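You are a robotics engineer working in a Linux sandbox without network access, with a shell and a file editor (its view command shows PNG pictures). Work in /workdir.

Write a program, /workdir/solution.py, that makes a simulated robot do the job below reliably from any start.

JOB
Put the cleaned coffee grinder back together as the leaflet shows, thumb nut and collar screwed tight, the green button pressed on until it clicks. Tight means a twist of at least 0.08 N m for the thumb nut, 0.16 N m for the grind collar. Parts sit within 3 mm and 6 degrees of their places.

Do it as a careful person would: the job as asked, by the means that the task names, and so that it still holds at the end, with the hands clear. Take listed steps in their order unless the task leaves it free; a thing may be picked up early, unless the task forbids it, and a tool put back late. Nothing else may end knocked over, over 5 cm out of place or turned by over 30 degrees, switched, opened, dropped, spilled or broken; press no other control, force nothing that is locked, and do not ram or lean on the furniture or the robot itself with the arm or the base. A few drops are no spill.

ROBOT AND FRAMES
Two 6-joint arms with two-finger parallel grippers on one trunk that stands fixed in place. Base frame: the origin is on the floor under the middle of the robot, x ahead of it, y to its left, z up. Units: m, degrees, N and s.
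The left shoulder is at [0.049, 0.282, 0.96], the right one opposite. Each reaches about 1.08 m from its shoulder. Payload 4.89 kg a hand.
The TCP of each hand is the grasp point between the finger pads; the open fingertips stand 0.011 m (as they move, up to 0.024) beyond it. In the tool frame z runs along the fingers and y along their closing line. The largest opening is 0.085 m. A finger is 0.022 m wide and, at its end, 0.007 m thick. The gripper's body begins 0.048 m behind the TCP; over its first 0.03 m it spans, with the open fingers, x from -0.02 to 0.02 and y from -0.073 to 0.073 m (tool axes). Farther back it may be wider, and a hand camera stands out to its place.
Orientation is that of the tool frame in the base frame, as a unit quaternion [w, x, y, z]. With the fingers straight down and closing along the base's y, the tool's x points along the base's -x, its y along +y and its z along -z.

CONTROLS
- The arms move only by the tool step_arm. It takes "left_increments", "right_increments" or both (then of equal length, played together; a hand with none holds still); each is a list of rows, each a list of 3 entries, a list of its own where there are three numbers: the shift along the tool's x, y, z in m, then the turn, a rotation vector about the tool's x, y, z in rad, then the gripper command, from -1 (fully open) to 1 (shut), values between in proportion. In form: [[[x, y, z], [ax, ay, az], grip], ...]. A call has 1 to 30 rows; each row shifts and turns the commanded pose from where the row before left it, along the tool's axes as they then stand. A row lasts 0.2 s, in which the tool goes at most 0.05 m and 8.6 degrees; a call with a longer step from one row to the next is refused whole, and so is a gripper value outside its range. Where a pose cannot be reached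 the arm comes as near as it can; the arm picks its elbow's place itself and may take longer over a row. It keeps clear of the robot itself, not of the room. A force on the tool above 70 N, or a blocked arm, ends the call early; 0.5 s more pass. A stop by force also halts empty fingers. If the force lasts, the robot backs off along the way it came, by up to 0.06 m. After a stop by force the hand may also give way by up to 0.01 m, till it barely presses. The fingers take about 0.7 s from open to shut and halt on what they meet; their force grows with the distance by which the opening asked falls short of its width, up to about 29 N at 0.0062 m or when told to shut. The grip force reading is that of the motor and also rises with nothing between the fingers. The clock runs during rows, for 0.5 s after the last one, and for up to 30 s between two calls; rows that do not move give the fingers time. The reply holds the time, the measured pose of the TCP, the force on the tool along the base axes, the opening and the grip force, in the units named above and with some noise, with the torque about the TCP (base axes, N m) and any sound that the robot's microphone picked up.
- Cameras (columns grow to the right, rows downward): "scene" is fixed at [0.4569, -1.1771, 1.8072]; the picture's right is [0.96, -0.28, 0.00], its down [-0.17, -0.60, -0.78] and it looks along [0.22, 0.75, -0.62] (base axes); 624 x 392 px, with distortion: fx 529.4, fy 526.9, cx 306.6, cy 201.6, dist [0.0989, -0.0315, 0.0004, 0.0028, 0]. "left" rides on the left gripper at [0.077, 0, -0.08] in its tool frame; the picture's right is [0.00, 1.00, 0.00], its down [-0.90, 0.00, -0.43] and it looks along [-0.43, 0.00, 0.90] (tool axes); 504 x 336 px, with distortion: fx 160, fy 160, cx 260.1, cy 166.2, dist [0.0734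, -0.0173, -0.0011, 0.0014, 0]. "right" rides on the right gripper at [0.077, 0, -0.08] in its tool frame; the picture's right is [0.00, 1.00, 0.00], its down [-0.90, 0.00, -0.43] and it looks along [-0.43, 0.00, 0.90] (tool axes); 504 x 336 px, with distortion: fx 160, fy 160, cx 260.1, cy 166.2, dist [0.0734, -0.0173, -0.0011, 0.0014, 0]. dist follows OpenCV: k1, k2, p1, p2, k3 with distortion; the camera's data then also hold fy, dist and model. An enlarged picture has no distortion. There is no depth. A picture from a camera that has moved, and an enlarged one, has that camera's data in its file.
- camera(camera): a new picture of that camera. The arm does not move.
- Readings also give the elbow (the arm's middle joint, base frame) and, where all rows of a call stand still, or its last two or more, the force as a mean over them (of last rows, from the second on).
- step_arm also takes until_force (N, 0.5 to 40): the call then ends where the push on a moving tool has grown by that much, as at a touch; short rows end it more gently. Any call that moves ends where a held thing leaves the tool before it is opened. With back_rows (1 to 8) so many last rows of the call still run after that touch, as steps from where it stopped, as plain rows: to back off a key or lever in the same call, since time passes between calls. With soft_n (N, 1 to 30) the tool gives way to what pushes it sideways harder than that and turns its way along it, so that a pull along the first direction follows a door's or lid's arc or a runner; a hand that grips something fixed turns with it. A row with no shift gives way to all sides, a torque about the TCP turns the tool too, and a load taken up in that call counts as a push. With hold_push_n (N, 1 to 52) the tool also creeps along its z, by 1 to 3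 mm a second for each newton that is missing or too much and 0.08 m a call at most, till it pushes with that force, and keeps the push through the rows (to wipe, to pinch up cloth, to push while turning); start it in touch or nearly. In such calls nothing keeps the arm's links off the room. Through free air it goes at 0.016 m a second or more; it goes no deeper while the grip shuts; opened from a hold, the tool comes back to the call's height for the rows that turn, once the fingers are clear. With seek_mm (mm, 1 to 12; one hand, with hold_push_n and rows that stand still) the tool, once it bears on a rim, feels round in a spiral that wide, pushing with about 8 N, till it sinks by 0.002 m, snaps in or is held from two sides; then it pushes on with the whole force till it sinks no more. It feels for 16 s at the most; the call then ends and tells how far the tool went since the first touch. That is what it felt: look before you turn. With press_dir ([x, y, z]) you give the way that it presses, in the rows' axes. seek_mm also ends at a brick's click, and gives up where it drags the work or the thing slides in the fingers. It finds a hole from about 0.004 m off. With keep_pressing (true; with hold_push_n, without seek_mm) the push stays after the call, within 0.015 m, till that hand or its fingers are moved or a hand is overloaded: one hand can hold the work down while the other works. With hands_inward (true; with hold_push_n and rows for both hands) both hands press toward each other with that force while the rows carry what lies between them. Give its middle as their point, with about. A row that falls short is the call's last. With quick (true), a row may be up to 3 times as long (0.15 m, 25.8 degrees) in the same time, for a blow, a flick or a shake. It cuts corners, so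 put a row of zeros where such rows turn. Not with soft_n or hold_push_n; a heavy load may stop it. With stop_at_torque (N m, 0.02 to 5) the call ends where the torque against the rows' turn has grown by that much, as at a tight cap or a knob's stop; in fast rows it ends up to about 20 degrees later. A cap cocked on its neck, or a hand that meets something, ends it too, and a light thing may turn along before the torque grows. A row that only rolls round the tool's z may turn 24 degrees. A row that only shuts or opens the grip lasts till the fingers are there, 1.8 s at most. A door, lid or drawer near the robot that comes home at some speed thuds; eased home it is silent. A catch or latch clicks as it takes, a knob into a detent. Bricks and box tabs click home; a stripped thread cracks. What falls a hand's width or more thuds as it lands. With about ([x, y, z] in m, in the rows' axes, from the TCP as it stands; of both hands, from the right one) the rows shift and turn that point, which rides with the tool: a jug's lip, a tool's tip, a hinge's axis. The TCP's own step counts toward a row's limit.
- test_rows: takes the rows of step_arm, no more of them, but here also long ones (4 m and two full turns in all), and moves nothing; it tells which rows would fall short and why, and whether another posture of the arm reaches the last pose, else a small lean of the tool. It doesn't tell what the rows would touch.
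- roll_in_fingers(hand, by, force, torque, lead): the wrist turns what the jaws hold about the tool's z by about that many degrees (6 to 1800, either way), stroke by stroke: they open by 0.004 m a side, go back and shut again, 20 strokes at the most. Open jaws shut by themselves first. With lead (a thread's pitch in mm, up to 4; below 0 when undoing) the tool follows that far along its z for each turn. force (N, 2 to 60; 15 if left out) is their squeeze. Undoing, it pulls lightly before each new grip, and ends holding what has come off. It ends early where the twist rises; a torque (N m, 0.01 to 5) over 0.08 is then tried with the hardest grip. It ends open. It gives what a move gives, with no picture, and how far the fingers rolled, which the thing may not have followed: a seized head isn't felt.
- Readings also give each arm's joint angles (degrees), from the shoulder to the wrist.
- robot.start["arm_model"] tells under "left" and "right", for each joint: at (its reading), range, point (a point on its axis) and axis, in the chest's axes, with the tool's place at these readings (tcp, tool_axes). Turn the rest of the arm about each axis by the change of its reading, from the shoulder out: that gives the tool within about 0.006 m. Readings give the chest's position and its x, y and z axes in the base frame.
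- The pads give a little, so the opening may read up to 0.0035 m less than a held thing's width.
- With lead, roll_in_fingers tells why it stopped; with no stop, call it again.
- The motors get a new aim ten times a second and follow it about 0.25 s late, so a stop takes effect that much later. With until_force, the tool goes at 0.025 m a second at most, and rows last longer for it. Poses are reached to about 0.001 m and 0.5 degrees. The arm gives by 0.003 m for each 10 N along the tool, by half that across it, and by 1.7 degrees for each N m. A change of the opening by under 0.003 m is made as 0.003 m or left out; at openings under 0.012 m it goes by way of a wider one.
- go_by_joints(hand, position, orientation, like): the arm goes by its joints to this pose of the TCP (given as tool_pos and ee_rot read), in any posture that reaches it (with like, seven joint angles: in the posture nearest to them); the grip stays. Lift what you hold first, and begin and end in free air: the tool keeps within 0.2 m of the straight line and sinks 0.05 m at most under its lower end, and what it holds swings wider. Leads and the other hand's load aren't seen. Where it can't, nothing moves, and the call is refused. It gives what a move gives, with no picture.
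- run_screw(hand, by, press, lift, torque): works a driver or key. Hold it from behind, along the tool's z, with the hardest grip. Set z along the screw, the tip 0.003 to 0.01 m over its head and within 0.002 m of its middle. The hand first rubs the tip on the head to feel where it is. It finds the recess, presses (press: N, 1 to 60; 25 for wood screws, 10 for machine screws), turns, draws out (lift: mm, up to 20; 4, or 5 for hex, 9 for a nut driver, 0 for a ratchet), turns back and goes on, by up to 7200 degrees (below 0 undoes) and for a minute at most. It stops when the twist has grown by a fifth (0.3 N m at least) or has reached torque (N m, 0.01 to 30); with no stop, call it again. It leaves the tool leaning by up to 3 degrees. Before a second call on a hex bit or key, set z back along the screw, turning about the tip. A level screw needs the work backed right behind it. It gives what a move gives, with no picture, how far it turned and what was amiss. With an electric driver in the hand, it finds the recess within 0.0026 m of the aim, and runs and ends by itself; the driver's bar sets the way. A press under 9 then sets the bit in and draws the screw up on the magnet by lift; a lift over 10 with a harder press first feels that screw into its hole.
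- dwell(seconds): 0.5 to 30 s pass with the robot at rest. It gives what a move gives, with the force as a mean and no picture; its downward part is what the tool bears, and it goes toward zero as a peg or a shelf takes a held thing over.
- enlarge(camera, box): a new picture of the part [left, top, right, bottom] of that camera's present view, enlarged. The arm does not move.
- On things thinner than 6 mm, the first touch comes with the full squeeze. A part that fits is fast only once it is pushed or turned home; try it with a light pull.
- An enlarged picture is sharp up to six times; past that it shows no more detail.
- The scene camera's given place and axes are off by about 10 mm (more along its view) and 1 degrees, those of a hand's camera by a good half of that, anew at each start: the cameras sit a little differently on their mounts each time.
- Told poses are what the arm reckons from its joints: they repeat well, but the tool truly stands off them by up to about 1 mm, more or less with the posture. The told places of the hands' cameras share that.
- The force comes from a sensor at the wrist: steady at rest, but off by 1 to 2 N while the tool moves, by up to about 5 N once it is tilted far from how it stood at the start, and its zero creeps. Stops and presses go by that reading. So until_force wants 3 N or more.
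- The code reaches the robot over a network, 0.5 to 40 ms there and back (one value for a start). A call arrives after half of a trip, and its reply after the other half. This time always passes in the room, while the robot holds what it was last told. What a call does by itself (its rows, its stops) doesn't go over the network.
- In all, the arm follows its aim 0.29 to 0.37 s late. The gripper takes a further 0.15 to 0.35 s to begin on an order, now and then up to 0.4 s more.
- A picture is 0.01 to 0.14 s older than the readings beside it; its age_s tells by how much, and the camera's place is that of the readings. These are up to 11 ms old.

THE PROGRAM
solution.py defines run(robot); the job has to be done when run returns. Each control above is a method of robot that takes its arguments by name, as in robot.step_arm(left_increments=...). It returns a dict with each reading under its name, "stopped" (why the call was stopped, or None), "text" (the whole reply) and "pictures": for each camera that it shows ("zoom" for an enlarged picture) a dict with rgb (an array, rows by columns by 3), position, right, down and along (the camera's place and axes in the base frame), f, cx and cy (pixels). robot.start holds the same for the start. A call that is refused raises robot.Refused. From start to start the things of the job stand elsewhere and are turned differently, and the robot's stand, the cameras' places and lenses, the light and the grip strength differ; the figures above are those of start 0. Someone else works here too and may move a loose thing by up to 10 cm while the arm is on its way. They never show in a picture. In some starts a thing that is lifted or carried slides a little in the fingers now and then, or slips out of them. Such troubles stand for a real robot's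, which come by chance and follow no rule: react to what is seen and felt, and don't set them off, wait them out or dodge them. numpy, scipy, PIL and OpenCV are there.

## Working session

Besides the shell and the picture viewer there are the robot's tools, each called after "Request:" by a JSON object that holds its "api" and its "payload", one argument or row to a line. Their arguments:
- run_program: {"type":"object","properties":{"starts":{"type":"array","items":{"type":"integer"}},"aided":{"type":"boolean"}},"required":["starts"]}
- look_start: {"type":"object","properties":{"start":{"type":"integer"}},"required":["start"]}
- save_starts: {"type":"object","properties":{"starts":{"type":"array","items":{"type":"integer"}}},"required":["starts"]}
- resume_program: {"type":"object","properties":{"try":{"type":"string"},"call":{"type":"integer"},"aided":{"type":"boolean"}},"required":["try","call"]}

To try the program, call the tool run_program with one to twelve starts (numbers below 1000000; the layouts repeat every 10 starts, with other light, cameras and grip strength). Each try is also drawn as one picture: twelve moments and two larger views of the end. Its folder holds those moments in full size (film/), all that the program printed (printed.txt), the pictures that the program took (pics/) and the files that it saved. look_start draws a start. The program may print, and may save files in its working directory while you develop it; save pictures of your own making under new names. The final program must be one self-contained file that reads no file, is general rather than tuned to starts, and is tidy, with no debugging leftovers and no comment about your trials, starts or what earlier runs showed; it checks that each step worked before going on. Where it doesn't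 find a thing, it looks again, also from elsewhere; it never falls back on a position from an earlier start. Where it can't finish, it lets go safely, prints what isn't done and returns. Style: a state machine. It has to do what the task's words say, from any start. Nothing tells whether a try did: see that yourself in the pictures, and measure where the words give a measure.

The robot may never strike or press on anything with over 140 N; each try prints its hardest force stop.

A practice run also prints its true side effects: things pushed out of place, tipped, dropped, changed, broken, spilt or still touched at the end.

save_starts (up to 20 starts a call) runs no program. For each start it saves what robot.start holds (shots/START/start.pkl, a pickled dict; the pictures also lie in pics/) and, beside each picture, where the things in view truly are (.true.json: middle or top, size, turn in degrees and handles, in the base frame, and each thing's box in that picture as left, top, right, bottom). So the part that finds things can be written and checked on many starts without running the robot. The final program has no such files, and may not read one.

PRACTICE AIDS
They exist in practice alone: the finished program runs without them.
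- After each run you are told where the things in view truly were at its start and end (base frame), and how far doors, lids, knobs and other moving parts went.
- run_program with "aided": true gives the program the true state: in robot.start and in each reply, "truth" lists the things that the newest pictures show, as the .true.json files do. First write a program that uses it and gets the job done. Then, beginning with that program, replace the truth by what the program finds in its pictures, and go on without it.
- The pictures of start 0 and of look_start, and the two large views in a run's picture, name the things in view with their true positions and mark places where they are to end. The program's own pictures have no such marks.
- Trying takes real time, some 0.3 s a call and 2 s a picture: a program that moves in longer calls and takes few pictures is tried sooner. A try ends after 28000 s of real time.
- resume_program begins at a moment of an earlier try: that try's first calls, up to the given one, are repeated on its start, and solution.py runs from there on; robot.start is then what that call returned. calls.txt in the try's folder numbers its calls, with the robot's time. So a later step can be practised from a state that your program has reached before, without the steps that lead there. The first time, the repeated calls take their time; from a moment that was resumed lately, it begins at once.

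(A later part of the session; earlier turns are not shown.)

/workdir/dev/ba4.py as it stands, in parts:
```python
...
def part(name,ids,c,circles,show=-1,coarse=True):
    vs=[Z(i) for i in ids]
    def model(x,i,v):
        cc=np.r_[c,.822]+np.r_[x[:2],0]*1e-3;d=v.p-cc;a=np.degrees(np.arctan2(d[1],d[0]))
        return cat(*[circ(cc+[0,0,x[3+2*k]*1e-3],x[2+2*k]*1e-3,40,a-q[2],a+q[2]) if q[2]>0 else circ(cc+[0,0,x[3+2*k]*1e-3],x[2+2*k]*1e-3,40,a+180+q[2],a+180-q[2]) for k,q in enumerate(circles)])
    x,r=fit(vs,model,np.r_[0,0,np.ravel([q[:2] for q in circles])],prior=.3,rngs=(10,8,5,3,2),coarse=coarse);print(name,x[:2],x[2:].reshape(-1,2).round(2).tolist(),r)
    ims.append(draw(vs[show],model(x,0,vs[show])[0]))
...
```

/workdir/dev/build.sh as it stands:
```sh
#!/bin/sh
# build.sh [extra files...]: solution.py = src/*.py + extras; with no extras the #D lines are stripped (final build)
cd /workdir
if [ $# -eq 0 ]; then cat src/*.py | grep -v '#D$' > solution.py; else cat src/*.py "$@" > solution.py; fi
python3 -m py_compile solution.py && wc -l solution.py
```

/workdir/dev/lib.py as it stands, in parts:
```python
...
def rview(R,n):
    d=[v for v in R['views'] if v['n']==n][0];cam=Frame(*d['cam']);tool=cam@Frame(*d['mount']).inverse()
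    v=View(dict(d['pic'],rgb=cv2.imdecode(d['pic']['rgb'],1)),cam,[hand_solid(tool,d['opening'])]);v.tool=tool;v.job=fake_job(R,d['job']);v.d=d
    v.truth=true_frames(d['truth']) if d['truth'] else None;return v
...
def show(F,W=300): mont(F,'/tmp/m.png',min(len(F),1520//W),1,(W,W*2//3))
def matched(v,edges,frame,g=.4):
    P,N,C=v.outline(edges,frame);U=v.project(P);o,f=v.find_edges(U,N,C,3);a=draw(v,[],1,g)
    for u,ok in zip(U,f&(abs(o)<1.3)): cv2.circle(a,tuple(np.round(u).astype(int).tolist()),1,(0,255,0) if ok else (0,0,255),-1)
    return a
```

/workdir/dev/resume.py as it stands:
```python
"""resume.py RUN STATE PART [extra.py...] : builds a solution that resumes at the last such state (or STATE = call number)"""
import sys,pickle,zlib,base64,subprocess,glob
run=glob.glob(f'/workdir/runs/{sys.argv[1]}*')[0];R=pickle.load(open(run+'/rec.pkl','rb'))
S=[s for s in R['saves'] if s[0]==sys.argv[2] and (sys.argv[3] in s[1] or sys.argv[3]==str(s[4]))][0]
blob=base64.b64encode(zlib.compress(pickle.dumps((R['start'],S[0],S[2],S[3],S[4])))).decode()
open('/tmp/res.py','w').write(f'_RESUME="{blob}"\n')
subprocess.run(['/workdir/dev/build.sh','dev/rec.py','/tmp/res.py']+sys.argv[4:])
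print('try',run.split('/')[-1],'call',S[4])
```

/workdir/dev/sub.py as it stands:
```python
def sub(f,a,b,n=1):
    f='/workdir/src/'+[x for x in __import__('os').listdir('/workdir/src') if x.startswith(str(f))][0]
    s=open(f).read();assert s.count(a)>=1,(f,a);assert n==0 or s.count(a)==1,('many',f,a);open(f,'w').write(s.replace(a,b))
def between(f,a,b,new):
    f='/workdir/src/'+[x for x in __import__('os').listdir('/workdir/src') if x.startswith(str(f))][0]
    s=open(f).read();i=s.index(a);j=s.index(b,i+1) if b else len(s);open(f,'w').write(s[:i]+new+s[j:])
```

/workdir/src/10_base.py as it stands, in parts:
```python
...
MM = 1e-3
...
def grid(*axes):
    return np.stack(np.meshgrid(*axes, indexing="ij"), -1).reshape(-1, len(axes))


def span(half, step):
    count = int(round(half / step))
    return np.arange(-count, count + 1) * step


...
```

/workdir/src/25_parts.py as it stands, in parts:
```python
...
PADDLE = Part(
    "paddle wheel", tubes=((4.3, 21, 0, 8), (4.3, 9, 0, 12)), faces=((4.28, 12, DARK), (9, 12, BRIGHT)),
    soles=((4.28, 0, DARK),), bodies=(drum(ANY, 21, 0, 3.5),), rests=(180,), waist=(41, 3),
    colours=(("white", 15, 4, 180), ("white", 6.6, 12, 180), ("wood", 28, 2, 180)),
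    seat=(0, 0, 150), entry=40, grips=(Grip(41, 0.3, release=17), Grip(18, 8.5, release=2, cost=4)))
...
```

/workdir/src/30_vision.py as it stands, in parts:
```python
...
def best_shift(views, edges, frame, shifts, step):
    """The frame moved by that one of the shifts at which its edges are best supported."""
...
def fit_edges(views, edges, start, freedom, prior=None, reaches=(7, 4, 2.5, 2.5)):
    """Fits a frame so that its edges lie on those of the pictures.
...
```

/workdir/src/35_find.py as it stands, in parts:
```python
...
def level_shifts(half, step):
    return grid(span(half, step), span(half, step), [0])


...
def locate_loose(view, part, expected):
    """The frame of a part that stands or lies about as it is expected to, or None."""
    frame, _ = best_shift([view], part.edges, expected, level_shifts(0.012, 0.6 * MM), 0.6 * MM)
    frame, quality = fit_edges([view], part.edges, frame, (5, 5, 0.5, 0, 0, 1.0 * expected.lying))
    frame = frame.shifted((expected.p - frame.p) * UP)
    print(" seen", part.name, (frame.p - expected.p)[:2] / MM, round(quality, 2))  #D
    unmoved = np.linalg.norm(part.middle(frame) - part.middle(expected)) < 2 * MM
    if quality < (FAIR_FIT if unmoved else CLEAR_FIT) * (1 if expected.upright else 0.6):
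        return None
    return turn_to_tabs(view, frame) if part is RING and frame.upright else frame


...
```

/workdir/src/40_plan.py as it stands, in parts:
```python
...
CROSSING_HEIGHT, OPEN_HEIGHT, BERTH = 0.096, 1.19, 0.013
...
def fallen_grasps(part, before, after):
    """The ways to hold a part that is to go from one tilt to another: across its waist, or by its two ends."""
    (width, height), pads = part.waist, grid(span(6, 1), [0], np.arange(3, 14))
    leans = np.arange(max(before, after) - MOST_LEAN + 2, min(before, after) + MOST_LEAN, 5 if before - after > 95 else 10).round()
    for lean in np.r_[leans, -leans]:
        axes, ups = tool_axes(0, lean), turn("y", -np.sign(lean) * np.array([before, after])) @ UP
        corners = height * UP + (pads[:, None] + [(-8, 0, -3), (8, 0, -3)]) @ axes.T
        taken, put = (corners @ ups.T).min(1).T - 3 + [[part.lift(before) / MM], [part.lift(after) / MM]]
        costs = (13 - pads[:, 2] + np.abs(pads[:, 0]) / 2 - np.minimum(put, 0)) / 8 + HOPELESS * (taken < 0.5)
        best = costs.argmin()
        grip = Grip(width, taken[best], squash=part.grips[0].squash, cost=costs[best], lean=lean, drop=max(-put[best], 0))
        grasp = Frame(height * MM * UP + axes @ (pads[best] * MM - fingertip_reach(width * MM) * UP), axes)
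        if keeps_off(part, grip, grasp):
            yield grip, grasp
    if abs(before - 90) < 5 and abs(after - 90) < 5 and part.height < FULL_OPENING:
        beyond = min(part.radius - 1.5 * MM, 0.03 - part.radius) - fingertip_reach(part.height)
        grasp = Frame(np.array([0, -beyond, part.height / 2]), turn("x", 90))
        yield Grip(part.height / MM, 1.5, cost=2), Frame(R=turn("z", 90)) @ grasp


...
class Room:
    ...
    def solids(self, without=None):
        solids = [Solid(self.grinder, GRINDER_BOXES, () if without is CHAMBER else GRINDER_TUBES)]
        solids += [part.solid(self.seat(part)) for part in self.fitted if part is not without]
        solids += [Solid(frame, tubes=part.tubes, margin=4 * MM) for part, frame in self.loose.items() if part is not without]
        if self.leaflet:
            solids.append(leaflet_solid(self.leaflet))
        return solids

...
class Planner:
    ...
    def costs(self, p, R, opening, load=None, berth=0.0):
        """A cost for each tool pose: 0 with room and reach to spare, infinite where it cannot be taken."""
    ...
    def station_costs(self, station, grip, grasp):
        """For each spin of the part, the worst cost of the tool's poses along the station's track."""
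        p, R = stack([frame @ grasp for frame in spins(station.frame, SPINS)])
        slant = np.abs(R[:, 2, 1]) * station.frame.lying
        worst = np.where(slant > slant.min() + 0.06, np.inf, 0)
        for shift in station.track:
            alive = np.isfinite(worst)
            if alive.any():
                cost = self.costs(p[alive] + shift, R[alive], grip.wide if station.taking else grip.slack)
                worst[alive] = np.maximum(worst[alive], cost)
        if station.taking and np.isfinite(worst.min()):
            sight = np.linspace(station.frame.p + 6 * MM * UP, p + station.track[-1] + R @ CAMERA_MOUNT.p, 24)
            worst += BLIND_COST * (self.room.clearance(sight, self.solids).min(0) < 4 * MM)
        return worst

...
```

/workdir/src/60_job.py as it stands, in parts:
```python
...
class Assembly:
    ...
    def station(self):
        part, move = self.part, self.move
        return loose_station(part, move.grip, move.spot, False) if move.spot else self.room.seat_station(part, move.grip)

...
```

```bash
cd /workdir && dev/py <<'E'
R=rec('045_start92')
ex=rview(R,237).job.room.loose[PADDLE]
F=[]
for n in (237,240,243,246):
    v=rview(R,n);v.blockers+=v.job.room.solids(PADDLE)
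    for half in (0,.003,.012):
        f,s=best_shift([v],PADDLE.edges,ex,level_shifts(half,.6*MM),.6*MM)
        f,q=fit_edges([v],PADDLE.edges,f,(5,5,.5,0,0,1))
        print(n,half,(f.p-ex.p)/MM,round(s,2),round(q,2))
        if n<243 and half!=0: F.append(matched(v,PADDLE.edges,f,.6))
show(F,380)
E
cat src/25_parts.py | sed -n 1,231p
```

```text
237 0 [-0.25  0.05 -1.21] 0.34 0.44
237 0.003 [-0.25  0.05 -1.21] 0.34 0.44
237 0.012 [5.76 6.23 0.34] 0.39 0.51
240 0 [-0.51 -0.01 -0.96] 0.4 0.54
240 0.003 [-0.51 -0.01 -0.96] 0.43 0.54
240 0.012 [-0.51 -0.01 -0.96] 0.43 0.54
243 0 [-0.4  -0.07 -1.11] 0.35 0.47
243 0.003 [-0.4  -0.07 -1.11] 0.35 0.47
243 0.012 [ 4.29  4.12 -0.08] 0.37 0.56
246 0 [-0.52 -0.1  -0.91] 0.4 0.46
246 0.003 [-0.39 -0.1  -0.86] 0.42 0.47
246 0.012 [-0.39 -0.1  -0.86] 0.42 0.47


# ---------------------------------------------------------------- the grinder and its parts

@dataclass(frozen=True)
class Grip:
    """A way to hold a part, in mm."""
    width: float        # what the fingers close on
    height: float       # that of the fingers' lowest corner
    offset: float = 0   # from the part's axis to the wall that is pinched
    release: float = 0  # how far over its seat the fingers have to let the part go
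    squash: float = 0   # by how much a soft part gives
    cost: float = 0
    lean: float = 0     # of the hand against the part's axis
    drop: float = 0     # how far under the part the fingertips stand as it is set down

    @property
    def wide(self):
        return min(FULL_OPENING, (self.width + self.squash + 16) * MM)

    @property
    def slack(self):
        return (self.width + self.squash + 9) * MM


@dataclass(frozen=True)
class Part:
    """A round part. Its frame lies in the middle of its foot; all sizes are in mm."""
    name: str
    tubes: tuple
    faces: tuple = ()       # circles seen from above: radius, height, contrast
    soles: tuple = ()       # circles seen from below
    bodies: tuple = ()      # what makes up its outline
    band: tuple = ()        # colour, radius and height of marks that tell its ends apart
    rests: tuple = ()       # the tilts at which it may lie after a fall
    waist: tuple = ()       # its width and the height where it is held to be turned over
    colours: tuple = ()     # colour, radius, height and half the arc's angle about the near side
    seat: tuple = (0, 0, 0)  # its place in the grinder's frame
    entry: float = 0        # how far over its seat it first meets the grinder
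    grips: tuple = ()
    proud: float = 0        # how far over its seat it stands until it is pressed or screwed home
    pitch: float = 0        # of its thread, if it is screwed on
    torque: float = 0       # the twist (N m) at which it counts as tight
    bears: bool = False     # whether later parts are centred on it

    @property
    def radius(self):
        return max(tube[1] for tube in self.tubes) * MM

    @property
    def height(self):
        return max(tube[3] for tube in self.tubes) * MM

    @property
    def extent(self):
        return max(self.radius, self.height / 2)

    def middle(self, frame):
        return frame.out(UP * self.height / 2)

    def lift(self, tilt):
        """How high the middle of its foot is when it touches the ground at a tilt."""
        corners = [corner for body in self.bodies for corner in body.profile] + [face[:2] for face in self.faces]
        return (corners @ radial(tilt - 90)[:2]).max() * MM

    def resting(self, place, tilt, yaw):
        """Its frame when it lies over a place, with its top tilted towards the yaw."""
        axes = turn("z", yaw) @ turn("y", tilt)
        return Frame(place + self.lift(tilt) * UP - axes[:, 2] * LEVEL * self.height / 2, axes)

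    def solid(self, frame):
        return Solid(frame, tubes=self.tubes)

    def edges(self, eye):
        circles = self.faces if eye[2] > self.height else self.soles if eye[2] < 0 else ()
        rows = [arc(radius, height, 0, 360, contrast) for radius, height, contrast in circles]
        for body in self.bodies:
            outline = body.outline(eye, [circle[:2] for circle in circles])
            for other in self.bodies:
                if other is not body and other.contrast == body.contrast:
                    points = outline[:, None, POINT]
                    outline = outline[~other.contains(points + unit(eye - points) * span(0.06, 2 * MM)[:, None]).any(1)]
            rows.append(outline)
        return np.vstack(rows)


def drum(contrast, radius, foot, top, rounding=0.0):
    shoulder = ((radius - 0.3 * rounding, top - 0.3 * rounding), (radius - rounding, top)) if rounding else ()
    return Body(contrast, ((radius, foot), (radius, top - rounding), *shoulder))


FINGERTIPS = Grip(0, 0)
BUTTON = Part(
    "green button", tubes=((0, 11, 0, 15),), soles=((4.1, 0, DARK),), bodies=(drum(GREEN, 11, 0, 15, 2.5),),
    band=("not green", 2, 0), rests=(88, 180), waist=(22, 6),
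    colours=(("green", 7, 15, 180), ("not green", 19, 8, 180)),
    seat=(121.5, 52, 14), entry=8, grips=(Grip(22, 2.5),), proud=1)
CUP = Part(
    "grounds cup", tubes=((26, 28, 0, 70), (0, 28, 0, 2)), faces=((26.4, 70, DARK), (28, 70, BRIGHT)),
    soles=((27.5, 0, ANY),), bodies=(Body(ANY, ((27.5, 0), (28, 70))),),
    band=("black", 12, 70), rests=(90, 180), waist=(55, 35),
    colours=(("grey", 20, 70, 180), ("black", 23, 70, 180), ("not black", 31, 70, 70), ("wood", 35, 0, 60)),
    seat=(86, 0, 14), entry=6,
    grips=(Grip(55, 42), Grip(55, 55, cost=0.7), Grip(6, 50, 25, cost=2), Grip(6, 50, -25, cost=2)))
PADDLE = Part(
    "paddle wheel", tubes=((4.3, 21, 0, 8), (4.3, 9, 0, 12)), faces=((4.28, 12, DARK), (9, 12, BRIGHT)),
    soles=((4.28, 0, DARK),), bodies=(drum(ANY, 21, 0, 3.5),), rests=(180,), waist=(41, 3),
    colours=(("white", 15, 4, 180), ("white", 6.6, 12, 180), ("wood", 28, 2, 180)),
    seat=(0, 0, 150), entry=40, grips=(Grip(41, 0.3, release=17), Grip(18, 8.5, release=2, cost=4)))
CONE = Part(
    "cone burr", tubes=((4.3, 13.5, 0, 8), (4.3, 11.5, 0, 18)), faces=((4.28, 18, DARK), (9, 18, ANY)),
    soles=((4.28, 0, DARK), (13.4, 0, ANY)), bodies=(Body(ANY, ((13.4, 0), (12.1, 9), (9, 18))),),
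    rests=(90, 180), waist=(26.5, 5),
    colours=(("white", 6.6, 18, 180), ("wood", 18, 0, 100), ("wood", 24, 9, 180)),
    seat=(0, 0, 162), entry=28, grips=(Grip(26.5, 0.3, release=6),))
NUT = Part(
    "thumb nut", tubes=((3.3, 9.5, 0, 14),), faces=((3.2, 14, DARK), (9.5, 14, ANY)), bodies=(drum(ANY, 9.5, 0, 14),),
    soles=((3.2, 0, DARK), (9.5, 0, ANY)), rests=(90,), waist=(19, 7),
    colours=(("vivid", 6.5, 14, 180), ("not vivid", 18, 7, 180)),
    seat=(0, 0, 180), entry=10, grips=(Grip(19, 2),), proud=6, pitch=1, torque=0.08)
RING = Part(
    "ring burr", tubes=((15.4, 21.5, 0, 26), (15.4, 25, 0, 12)), faces=((15.4, 26, DARK), (19, 26, BRIGHT)),
    soles=((15.4, 0, DARK), (19, 0, BRIGHT)), bodies=(drum(DARK, 21.3, 0, 26),),
    band=("red", 23, 5), rests=(90, 180), waist=(44, 15),
    colours=(("white", 17.2, 26, 180), ("black", 21.5, 22, 50), ("not white", 9, 26, 180)),
    seat=(0, 0, 158), entry=36, grips=(Grip(42.5, 13),), bears=True)
GASKET = Part(
    "gasket", tubes=((16, 25, 0, 11),), faces=((15.85, 11, ANY), (24.85, 11, ANY)), bodies=(drum(ANY, 24.8, 0, 11),),
    soles=((21.5, 0, ANY), (24.8, 0, ANY), (15.85, 5, ANY)), rests=(180,), waist=(36, 6),
    colours=(("orange", 20.5, 11, 180), ("not orange", 33, 5, 180)),
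    seat=(0, 0, 179), entry=15, grips=(Grip(36, 0.3, release=7.5, squash=14),), bears=True)
COLLAR = Part(
    "grind collar", tubes=((26, 30, 0, 50),), faces=((26, 50, ANY),), bodies=(drum(ANY, 30, 0, 50),),
    soles=((26, 0, ANY),), band=("ticks", 30, 9), rests=(90, 180), waist=(60, 25),
    colours=(("black", 26, 50, 180), ("black", 17, 50, 180), ("black", 5, 50, 180), ("black", 27, 15, 60),
             ("not black", 35, 0, 100), ("not black", 35, 50, -100)),
    seat=(0, 0, 150), entry=44, grips=(Grip(60, 26),), proud=4.5, pitch=2, torque=0.16, bears=True)
HOPPER = Part(
    "bean hopper", tubes=((52, 55, 42, 85), (41, 55, 33, 43), (31, 45, 23, 33), (22, 34, 13, 23), (19, 23, 0, 14)),
    faces=((55, 85, ANY), (52, 85, ANY), (22.1, 14, DARK)), bodies=(Body(ANY, ((23, 14), (55, 42), (55, 85))),),
    colours=(("black", 20.3, 14, 180), ("not black", 28, 20, 180), ("not black", 42, 34, 180), ("wood", 54, 60, 180)),
    rests=(55, 90), seat=(0, 0, 190), entry=10, grips=(Grip(4, 62, 53), Grip(4, 62, -53)), bears=True)
GUARD = Part(
    "finger guard", tubes=((0, 18, 0, 22), (0, 25, 21, 26), (0, 16, 21, 30), (0, 6.5, 0, 55)),
    bodies=(drum(DARK, 18.4, 0, 7), drum(DARK, 21, 7, 10), Body(DARK, ((25, 22), (25, 24), (7, 33))),
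            drum(DARK, 6.8, 33, 55, 1.5)),
    colours=(("black", 21, 24, 180), ("black", 12, 27, 180), ("not black", 30, 24, -100), ("not black", 30, 0, 100)),
    rests=(121,), waist=(42, 8.5), seat=(0, 0, 197), entry=78, grips=(Grip(14, 33),))
LID = Part(
    "hopper lid", tubes=((0, 51, 0, 8), (0, 56, 8, 12), (0, 10.5, 0, 29)),
    bodies=(drum(DARK, 50.5, 0, 7), drum(DARK, 55.8, 7.5, 11.3, 1), drum(BRIGHT, 10.5, 27, 29, 1.5)),
    colours=(("black", 50, 11, 180), ("black", 35, 11, 180), ("white", 5, 29, 180), ("not black", 64, 8, 180)),
    seat=(0, 0, 268), entry=8, grips=(Grip(21, 14),))
LEAFLET_ORDER = (BUTTON, CUP, PADDLE, CONE, NUT, RING, GASKET, COLLAR, HOPPER, GUARD, LID)

# The grinder's frame lies on the counter under its shaft, with x towards its front.
CAP_HEIGHT = 150
GRINDER_BOXES = ((-60, 140, -70, 70, 0, 14, 3), (-55.5, 55.5, -55.5, 55.5, 0, 150, 10), (50, 76, -12, 12, 106, 127, 0),
                 (61, 107, 29.5, 33.5, 0, 20, 0), (61, 107, -33.5, -29.5, 0, 20, 0))
GRINDER_TUBES = ((22, 25.7, 150, 166), (0, 4, 150, 190))
LEDGES = ((80, 0, 14), (115, 0, 14), (85, 50, 14), (85, -50, 14), (120, -45, 14))
CHAMBER = Part("burr chamber", tubes=GRINDER_TUBES, grips=(Grip(51, 151.5),))


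def rim_edges():
    """The chamber's rim: two arcs of seven straight pieces, with a slot on either side."""
    rows = []
    for middle in (0, 180):
        corners = middle + np.linspace(-77.25, 77.25, 8)
        for a, b in zip(corners, corners[1:]):
            for radius, contrast in ((25.65, BRIGHT), (22.35, DARK)):
                rows.append(line(radial(a) * radius, radial(b) * radius, radial((a + b) / 2), contrast, 6))
        for a, side in ((corners[0], -90), (corners[-1], 90)):
            rows.append(line(radial(a) * 25.65, radial(a) * 22.35, radial(a + side), BRIGHT, 3))
    rows = np.vstack(rows)
    rows[:, POINT] += 166 * MM * UP
    return rows


def housing_edges(eye):
    """The black cap's outline on the far sides, and the red housing's borders on the near ones."""
    rows = []
    for side in (0, 90, 180, 270):
        out, along = radial(side), radial(side + 90)
        corner = ((out + along) * 34.3)[:2]
        for half, height, contrast, sign, limits in ((53.8, 148.7, DARK, -1, (50, 20)), (55.3, 142.3, GREY, 1, (72, 120)),
                                                     (55.3, 14, BRIGHT, 1, (72, 120))):
            if sign * (eye @ out / MM - limits[0]) > 0:
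                middle = out * half + UP * height
                rows.append(line(middle - along * 34.3, middle + along * 34.3, out, contrast, 16))
            if sign * (eye @ radial(side + 45) / MM - limits[1]) > 0:
                rows.append(arc(half - 34.3, height, side + 10, side + 80, contrast, step=10, centre=corner))
    return np.vstack(rows)


def pin_edges(eye):
    pin = np.array(BUTTON.seat, float)
    near = heading(eye - pin * MM)
    rows = [arc(2.8, 22, 0, 360, ANY, step=12, centre=pin[:2])]
    for out in radial(near + np.array([-88, 88])):
        rows.append(line(pin + 4 * out + 2 * UP, pin + 4 * out + 7 * UP, out, BRIGHT, 6))
    return np.vstack(rows)


def plate_edges(eye, bare_pin):
    """The base plate's outline, its rails and the button's pin, as far as the housing leaves them in sight."""
    rows = [pin_edges(eye)] if bare_pin else []
    for side in (-1, 1):
        for rail in (-31.5, 31.5):
            rows.append(line((62, rail + side * 1.9, 19.7), (106, rail + side * 1.9, 19.7), (0, side, 0), BRIGHT))
        rows.append(line((107, 30 * side, 19.7), (107, 33 * side, 19.7), (1, 0, 0), BRIGHT, 4))
    corners = np.array([(136, -66, 0), (136, 66, 0), (-56, 66, 0), (-56, -66, 0), (136, -66, 0)])
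    for side, a, b in zip((0, 90, 180, 270), corners, corners[1:]):
        height = UP * (4 if (eye / MM - a) @ radial(side) > 4 else 10)
        rows.append(line(a + height, b + height, radial(side), GREY, 24, fillet=4))
    rows = np.vstack(rows)
    return rows[~hidden(rows[:, POINT], eye, [Solid(Frame(), GRINDER_BOXES[1:3])], 3 * MM)]


# The leaflet's frame lies in the middle of its lower edge, with x towards the reader.
LEAFLET_HALF_WIDTH, LEAFLET_LENGTH, LEAFLET_LEAN = 210, 300, 28


def leaflet_points(across, along):
    flat = grid([0], across, along) * MM
    return flat @ turn("y", -LEAFLET_LEAN).T


def leaflet_solid(frame):
    board = frame @ Frame(R=turn("y", -LEAFLET_LEAN))
    return Solid(board, ((-170, 0, -LEAFLET_HALF_WIDTH, LEAFLET_HALF_WIDTH, 0, LEAFLET_LENGTH, 0),), margin=8 * MM)
```

```bash
cd /workdir && python3 - <<'E'
import sys; sys.path.insert(0,'dev')
from sub import *
sub(35,"""    frame, _ = best_shift([view], part.edges, expected, level_shifts(0.012, 0.6 * MM), 0.6 * MM)
""","""    shifts = level_shifts(0.003 if expected.lying else 0.012, 0.6 * MM)
    frame, _ = best_shift([view], part.edges, expected, shifts, 0.6 * MM)
""")
E
python3 dev/resume.py 045_start92 next_part 233
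```

```text
2208 solution.py
try 045_start92 call 233
```

Request:
{"api": "resume_program", "payload": {
  "try": "045_start92",
  "call": 233,
  "aided": true
}}

```text
start 92: the program ran to its end; ended at 605 s after 244 calls; force stops 0; side effects: none; picture: runs/046_start92/film.png
truly, at the start (base frame, m): grinder body middle [0.82, -0.048, 0.917], turned -95.0 degrees; paddle wheel middle [0.73, 0.1, 0.828], turned 35.0 degrees; cone burr middle [0.805, 0.068, 0.831], turned -111.0 degrees; ring burr middle [0.876, 0.087, 0.835], turned -9.0 degrees; gasket middle [0.994, 0.011, 0.827], turned -77.0 degrees; bean hopper middle [0.711, -0.205, 0.864], turned -74.0 degrees; finger guard middle [0.746, 0.324, 0.849], turned -161.0 degrees; hopper lid middle [0.642, -0.528, 0.836], turned 164.0 degrees; grounds cup middle [1.001, 0.223, 0.857], turned -166.0 degrees; thumb nut middle [0.753, -0.358, 0.829], turned 104.0 degrees; grind collar middle [0.825, 0.235, 0.847], turned 112.0 degrees; start button middle [0.901, 0.177, 0.829], turned 84.0 degrees; leaflet middle [0.888, -0.402, 0.955], turned -100.0 degrees
truly, at the end (base frame, m): grinder body middle [0.82, -0.048, 0.917], turned -95.0 degrees; paddle wheel middle [0.87, -0.044, 0.992], turned -77.0 degrees; cone burr middle [0.805, 0.068, 0.831], turned -111.0 degrees; ring burr middle [0.876, 0.087, 0.835], turned -9.0 degrees; gasket middle [0.994, 0.011, 0.827], turned -77.0 degrees; bean hopper middle [0.711, -0.205, 0.864], turned -74.0 degrees; finger guard middle [0.746, 0.324, 0.849], turned -161.0 degrees; hopper lid middle [0.642, -0.528, 0.836], turned 164.0 degrees; grounds cup middle [0.775, -0.045, 0.871], turned -171.0 degrees; thumb nut middle [0.753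, -0.358, 0.829], turned 104.0 degrees; grind collar middle [0.825, 0.235, 0.847], turned 112.0 degrees; start button middle [0.735, -0.092, 0.844], turned 86.0 degrees
truly, parts that move: top plan drawer slides from 0 (shut) to 306 (open) mm: 0 at the start, 0 to 0 on the way, 0 at the end; top workshop drawer slides from 0 (shut) to 306 (open) mm: 0 at the start, 0 to 0 on the way, 0 at the end; third workshop drawer slides from 0 (shut) to 306 (open) mm: 0 at the start, 0 to 0 on the way, 0 at the end
last finish:paddle wheel calls 477 time 605.0 cpu 145
```

```bash
cd /workdir && grep -v "lies" runs/046_start92/log.txt | cut -c1-200 | head -50
```

```text
[233] next_part [233] plan ==== paddle wheel right [-136.4    11.52    1.61] 41 -108.0 9.97 (array([ 0.66, -0.33,  0.84]), 96)
[233] approach  seen paddle wheel [-0.21  0.03] 0.5
[237] grasp  width 0.0499 41.4 [-2.67  0.12  0.37] [ 0.44  0.43 -0.05]
[241] next_part [241] plan ==== paddle wheel right [-136.2    21.51    1.7 ] 41 -118.0 10.1 (array([ 0.67, -0.33,  0.84]), 96)
[241] approach  seen paddle wheel [-0.02 -0.12] 0.34
[244] grasp  width 0.0499 41.8 [-2.69  0.01  0.72] [-0.24  0.19  0.9 ]
[248] next_part [248] plan ==== paddle wheel right [-136.56   31.51    1.86] 41 -128.0 10.18 (array([0.74, 0.14, 0.84]), 96)
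[248] approach  seen paddle wheel [0.79 0.58] 0.57
[251] grasp  width 0.0499 41.7 [-0.48  0.18  1.2 ] [ 0.12  0.36 -0.5 ]
[255] next_part [255] plan ==== paddle wheel right [ 42.03 -21.51  -1.7 ] 41 118.0 10.18 (array([0.74, 0.14, 0.84]), 96)
[255] approach  seen paddle wheel [-0.35 -0.56] 0.88
[259] grasp  width 0.0499 42.4 [-2.94  0.14  0.78] [0.02 0.27 0.7 ]
[263] next_part [263] plan ==== paddle wheel right [ 41.87 -31.51  -1.86] 41 128.0 10.18 (array([0.74, 0.14, 0.84]), 96)
[263] approach  seen paddle wheel [0.29 0.18] 0.88
[266] grasp  width 0.0499 41.4 [ 0.04 -0.34  1.19] [-0.19  0.29  0.2 ]
[270] next_part [270] plan ==== paddle wheel right [-138.95   41.5     2.11] 41 -138.0 10.19 (array([0.74, 0.14, 0.84]), 96)
[270] approach  seen paddle wheel [-0.33 -0.07] 0.51
[274] grasp  width 0.0499 41.3 [ 0.15 -0.38  1.43] [-0.2  -0.01 -0.65]
[278] next_part [278] plan ==== paddle wheel right [ 41.01 -41.5   -2.11] 41 138.0 10.47 (array([0.74, 0.14, 0.84]), 96)
[278] approach  seen paddle wheel [0.79 0.08] 0.84
[282] grasp  width 0.0499 42.0 [-0.24 -0.31  1.68] [-0.08  0.39 -0.75]
[286] next_part [286] plan ==== paddle wheel right [ 39.49 -11.52  -1.61] 41 108.0 10.63 (array([ 0.66, -0.33,  0.84]), 96)
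[286] approach  seen paddle wheel [-0.23 -0.22] 0.68
[289] grasp  width 0.0499 42.0 [-1.91  1.87 -0.01] [0.23 0.63 0.25]
[293] next_part [293] plan ==== paddle wheel left [-139.38   51.5     2.54] 41 -148.0 10.97 (array([0.8 , 0.42, 0.84]), 96)
[293] approach  seen paddle wheel [ 0.16 -0.91] 0.75
[297] grasp  width 0.0499 41.9 [-3.26  4.24  0.2 ] [ 0.04  0.72 -0.31]
[301] next_part [301] plan ==== paddle wheel right [-140.88   11.52    1.61] 41 -108.0 10.95 (array([ 0.66, -0.33,  0.84]), 96)
[301] approach  seen paddle wheel [2.75 3.03] 0.35
[305] check  sits [1.76 0.89 1.62] 0.0 0.31 False
 grinder [ 0.99 -0.47 -0.63] -0.33 0.79
 sits [-0.39  0.27  1.05] 0.0 0.2 False
 perched [-3.94 -4.31 23.15] 158.15473312654098 0.3755775872250599
paddle wheel: it is not on its seat
[311] recover [311] survey grinder scores [np.float64(0.39), np.float64(0.37), np.float64(0.37), np.float64(0.31)] 0.48 [ 10. -13.   0.]
grinder [860.2  -52.56 823.02] 174.98917925418215
[318] search  seen finger guard [0.35 0.53] 0.96
 seen cone burr [0.05 0.43] 0.91
 seen thumb nut [0.07 0.33] 0.97
 seen gasket [-0.36  0.3 ] 0.99
 seen hopper lid [ 0.05 -1.05] 0.8
 seen grind collar [0.4  0.31] 0.92
 seen ring burr [-0.41 -0.01] 0.96
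 seen bean hopper [0.21 0.35] 0.93
missing []
 truly [ 173.64   88.61 -162.98] 100
missing []
 truly [ 149.91  155.2  -162.98] 100
[392] search  seen paddle wheel [ 0.78 -0.33] 0.36
missing ['paddle wheel']
```

```bash
cd /workdir && python3 - <<'E'
import sys; sys.path.insert(0,'dev')
from sub import *
sub(40,"""    (width, height), pads = part.waist, grid(span(6, 1), [0], np.arange(3, 14))
""","""    width, height = part.waist
""")
sub(40,"""    for lean in np.r_[leans, -leans]:
        axes, ups""","""    for depths, lean in itertools.product((range(3, 14), [2.5]), np.r_[leans, -leans]):
        pads = grid(span(6, 1), [0], depths)
        axes, ups""")
sub(40,"""        for shift in station.track:
            alive = np.isfinite(worst)
            if alive.any():
                cost = self.costs(p[alive] + shift, R[alive], grip.wide if station.taking else grip.slack)
                worst[alive] = np.maximum(worst[alive], cost)
""","""        stops = [(shift, grip.wide if station.taking else grip.slack) for shift in station.track]
        if station.taking and station.frame.p[2] > self.room.counter + CROSSING_HEIGHT:
            stops.append((station.track[0], grip.width * MM))
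        for shift, opening in stops:
            alive = np.isfinite(worst)
            if alive.any():
                worst[alive] = np.maximum(worst[alive], self.costs(p[alive] + shift, R[alive], opening))
""")
E
python3 dev/resume.py 045_start92 next_part 233
```

```text
2211 solution.py
try 045_start92 call 233
```

Request:
{"api": "resume_program", "payload": {
  "try": "045_start92",
  "call": 233,
  "aided": true
}}

```text
start 92: the program ran to its end; ended at 1271 s after 480 calls; force stops 0; side effects: none; picture: runs/047_start92/film.png
truly, at the start (base frame, m): grinder body middle [0.82, -0.048, 0.917], turned -95.0 degrees; paddle wheel middle [0.73, 0.1, 0.828], turned 35.0 degrees; cone burr middle [0.805, 0.068, 0.831], turned -111.0 degrees; ring burr middle [0.876, 0.087, 0.835], turned -9.0 degrees; gasket middle [0.994, 0.011, 0.827], turned -77.0 degrees; bean hopper middle [0.711, -0.205, 0.864], turned -74.0 degrees; finger guard middle [0.746, 0.324, 0.849], turned -161.0 degrees; hopper lid middle [0.642, -0.528, 0.836], turned 164.0 degrees; grounds cup middle [1.001, 0.223, 0.857], turned -166.0 degrees; thumb nut middle [0.753, -0.358, 0.829], turned 104.0 degrees; grind collar middle [0.825, 0.235, 0.847], turned 112.0 degrees; start button middle [0.901, 0.177, 0.829], turned 84.0 degrees; leaflet middle [0.888, -0.402, 0.955], turned -100.0 degrees
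truly, at the end (base frame, m): grinder body middle [0.822, -0.051, 0.917], turned -93.0 degrees; paddle wheel middle [0.861, -0.053, 0.978], turned -71.0 degrees; cone burr middle [0.861, -0.054, 0.993], turned -108.0 degrees; ring burr middle [0.861, -0.054, 0.993], turned 85.0 degrees; gasket middle [0.861, -0.053, 1.006], turned -70.0 degrees; bean hopper middle [0.862, -0.054, 1.054], turned -68.0 degrees; finger guard middle [0.862, -0.054, 1.046], turned -179.0 degrees; hopper lid middle [0.862, -0.055, 1.104], turned 166.0 degrees; grounds cup middle [0.776, -0.05, 0.871], turned -169.0 degrees; thumb nut middle [0.861, -0.054, 1.009], turned 111.0 degrees; grind collar middle [0.861, -0.054, 0.997], turned 116.0 degrees; start button middle [0.738, -0.099, 0.844], turned 88.0 degrees
truly, parts that move: top plan drawer slides from 0 (shut) to 306 (open) mm: 0 at the start, 0 to 0 on the way, 0 at the end; top guest drawer slides from 0 (shut) to 306 (open) mm: 0 at the start, 0 to 0 on the way, 0 at the end; third guest drawer slides from 0 (shut) to 306 (open) mm: 0 at the start, 0 to 0 on the way, 0 at the end; top workshop drawer slides from 0 (shut) to 306 (open) mm: 0 at the start, 0 to 0 on the way, 0 at the end; third plan drawer slides from 0 (shut) to 306 (open) mm: 0 at the start, 0 to 0 on the way, 0 at the end; third workshop drawer slides from 0 (shut) to 306 (open) mm: 0 at the start, 0 to 0 on the way, 0 at the end; top spare drawer slides from 0 (shut) to 306 (open) mm: 0 at the start, 0 to 0 on the way, 0 at the end
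last finish:hopper lid calls 713 time 1270.5 cpu 87
```

```bash
cd /workdir && grep -v "lies\| turned\| seen" runs/047_start92/log.txt | cut -c1-170 | head -40; python3 dev/resume.py 042_start91 nudge 263
```

```text
[233] next_part [233] plan ==== paddle wheel right [-136.4    11.52    1.61] 41 -108.0 11.5 (array([ 0.66, -0.33,  0.84]), 96)
[237] grasp  width 0.0408 41.4 [-0.09  0.03  0.46] [ 0.69  0.4  -0.44]
[240] carry [242] set_down  in hand [-1.78  0.55  2.53] 0.0 0.82
[243] carry [244] set_down  in hand [-0.6   0.05  0.88] 0.0 0.8
   [247] stop: row 6 (right hand): touch
 truly [-17.19 -20.62 -13.35] 97
 truly [-17.2  -20.56 -13.35] 97
[256] plan ==== paddle wheel right [127.5  58.    0. ] 41 122.0 2.66 (array([ 0.66, -0.34,  0.84]), 72)
[261] grasp  width 0.042 41.5 [0.02 2.56 2.92] [0.45 0.1  0.08]
[264] carry [265] set_down  in hand [-1.45 -0.37  1.37] 0.0 0.69
   [268] stop: row 4 (right hand): touch
 truly [-0.31  0.71  0.65] 0
 truly [-0.42  0.64  0.65] 0
[278] plan ==== paddle wheel right [-142.5   20.     0. ] 41 -20 0.47 None
[282] grasp    [284] stop: row 6 (right hand): touch
 counter [ 0.05  0.1  -3.55] [-0.4 -0.3  0.4]
 width 0.0413 41.8 [-0.42 -0.04  0.98] [ 0.15  0.1  -0.25]
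[287] carry [288] align  grinder [-0.4  -0.78 -0.89] -0.09 0.96
 in hand [ 0.38  0.3  -0.17] 0.0 0.82
[293] seat  down [-0.02 -0.09 17.76] [-0.1 -0.2  0.3]
[294] release [296] check  sits [ 0.   -0.92  1.43] 0.0 0.85 False
    truth xy [ 0.89 -0.41] z [150. 162.] tilt 0 yaw 22 body [0.82, -0.048] -95.0
[297] next_part [297] plan ==== cone burr right [157.5  20.    0. ] 26.5 -20 0.47 None
[303] grasp    [305] stop: row 6 (right hand): touch
 counter [-0.01  0.05 -3.48] [-0.4  0.1  0.9]
 width 0.0268 41.7 [-0.25  0.25  1.09] [ 0.09 -0.05 -1.88]
[308] carry    [309] stop: row 5 (right hand): the held thing left the tool
   [309] >> heard: thud
cone burr: it slipped out of the fingers
[309] recover [310] survey grinder scores [np.float64(0.47), np.float64(0.45), np.float64(0.43), np.float64(0.38)] 0.55 [ 0. -3.  0.]
grinder [859.31 -52.61 823.34] 175.15335805911442
missing []
 truly [ 0.16 -0.6   1.34] 0
 truly [ 0.5  -0.35  1.34] 0
[341] plan ==== cone burr right [172.5  20.    0. ] 26.5 -20 0.47 None
[346] grasp    [348] stop: row 6 (right hand): touch
 counter [ 0.16  0.09 -3.1 ] [-0.2  0.5  1.3]
 width 0.026 42.4 [-0.15  0.71  1.06] [ 0.06  0.09 -1.4 ]
[351] carry [352] align  grinder [-0.5   1.12 -1.51] -0.21 0.91
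 in hand [-0.14 -0.06  0.26] 0.0 0.81
2211 solution.py
try 042_start91 call 263
```

Request:
{"api": "resume_program", "payload": {
  "try": "042_start91",
  "call": 263,
  "aided": true
}}

```text
start 91: the program ran to its end; ended at 862 s after 143 calls; force stops 0; side effects: none; picture: runs/048_start91/film.png
truly, at the start (base frame, m): grinder body middle [0.789, -0.059, 0.917], turned -92.0 degrees; paddle wheel middle [0.82, 0.122, 0.828], turned -105.0 degrees; cone burr middle [0.684, 0.214, 0.831], turned 55.0 degrees; ring burr middle [0.744, 0.42, 0.835], turned 85.0 degrees; gasket middle [0.901, 0.197, 0.827], turned -33.0 degrees; bean hopper middle [0.731, -0.256, 0.864], turned 176.0 degrees; finger guard middle [0.996, 0.195, 0.849], turned 63.0 degrees; hopper lid middle [0.705, -0.476, 0.836], turned 166.0 degrees; grounds cup middle [0.964, 0.103, 0.857], turned -73.0 degrees; thumb nut middle [0.765, -0.368, 0.829], turned 34.0 degrees; grind collar middle [0.77, 0.286, 0.847], turned -44.0 degrees; start button middle [0.863, 0.32, 0.829], turned -4.0 degrees
truly, at the end (base frame, m): grinder body middle [0.789, -0.058, 0.917], turned -92.0 degrees; ring burr middle [0.829, -0.06, 0.993], turned 89.0 degrees; gasket middle [0.83, -0.06, 1.006], turned -36.0 degrees; bean hopper middle [0.83, -0.061, 1.054], turned 173.0 degrees; finger guard middle [0.83, -0.061, 1.046], turned 59.0 degrees; hopper lid middle [0.829, -0.061, 1.104], turned 164.0 degrees; grounds cup middle [0.744, -0.057, 0.871], turned -75.0 degrees; thumb nut middle [0.829, -0.06, 1.009], turned 31.0 degrees; grind collar middle [0.829, -0.06, 0.997], turned -46.0 degrees; start button middle [0.706, -0.107, 0.844], turned -6.0 degrees
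truly, parts that move: top plan drawer slides from 0 (shut) to 306 (open) mm: 0 at the start, 0 to 0 on the way, 0 at the end; top workshop drawer slides from 0 (shut) to 306 (open) mm: 0 at the start, 0 to 0 on the way, 0 at the end; third workshop drawer slides from 0 (shut) to 306 (open) mm: 0 at the start, 0 to 0 on the way, 0 at the end; top guest drawer slides from 0 (shut) to 306 (open) mm: 0 at the start, 0 to 0 on the way, 0 at the end; third guest drawer slides from 0 (shut) to 306 (open) mm: 0 at the start, 0 to 0 on the way, 0 at the end; third plan drawer slides from 0 (shut) to 306 (open) mm: 0 at the start, 0 to 0 on the way, 0 at the end; top spare drawer slides from 0 (shut) to 306 (open) mm: 0 at the start, 0 to 0 on the way, 0 at the end
last finish:hopper lid calls 406 time 862.3 cpu 11
```

```bash
cd /workdir && cp -r src keep/v049 && dev/build.sh dev/rec.py
```

```text
2210 solution.py
```

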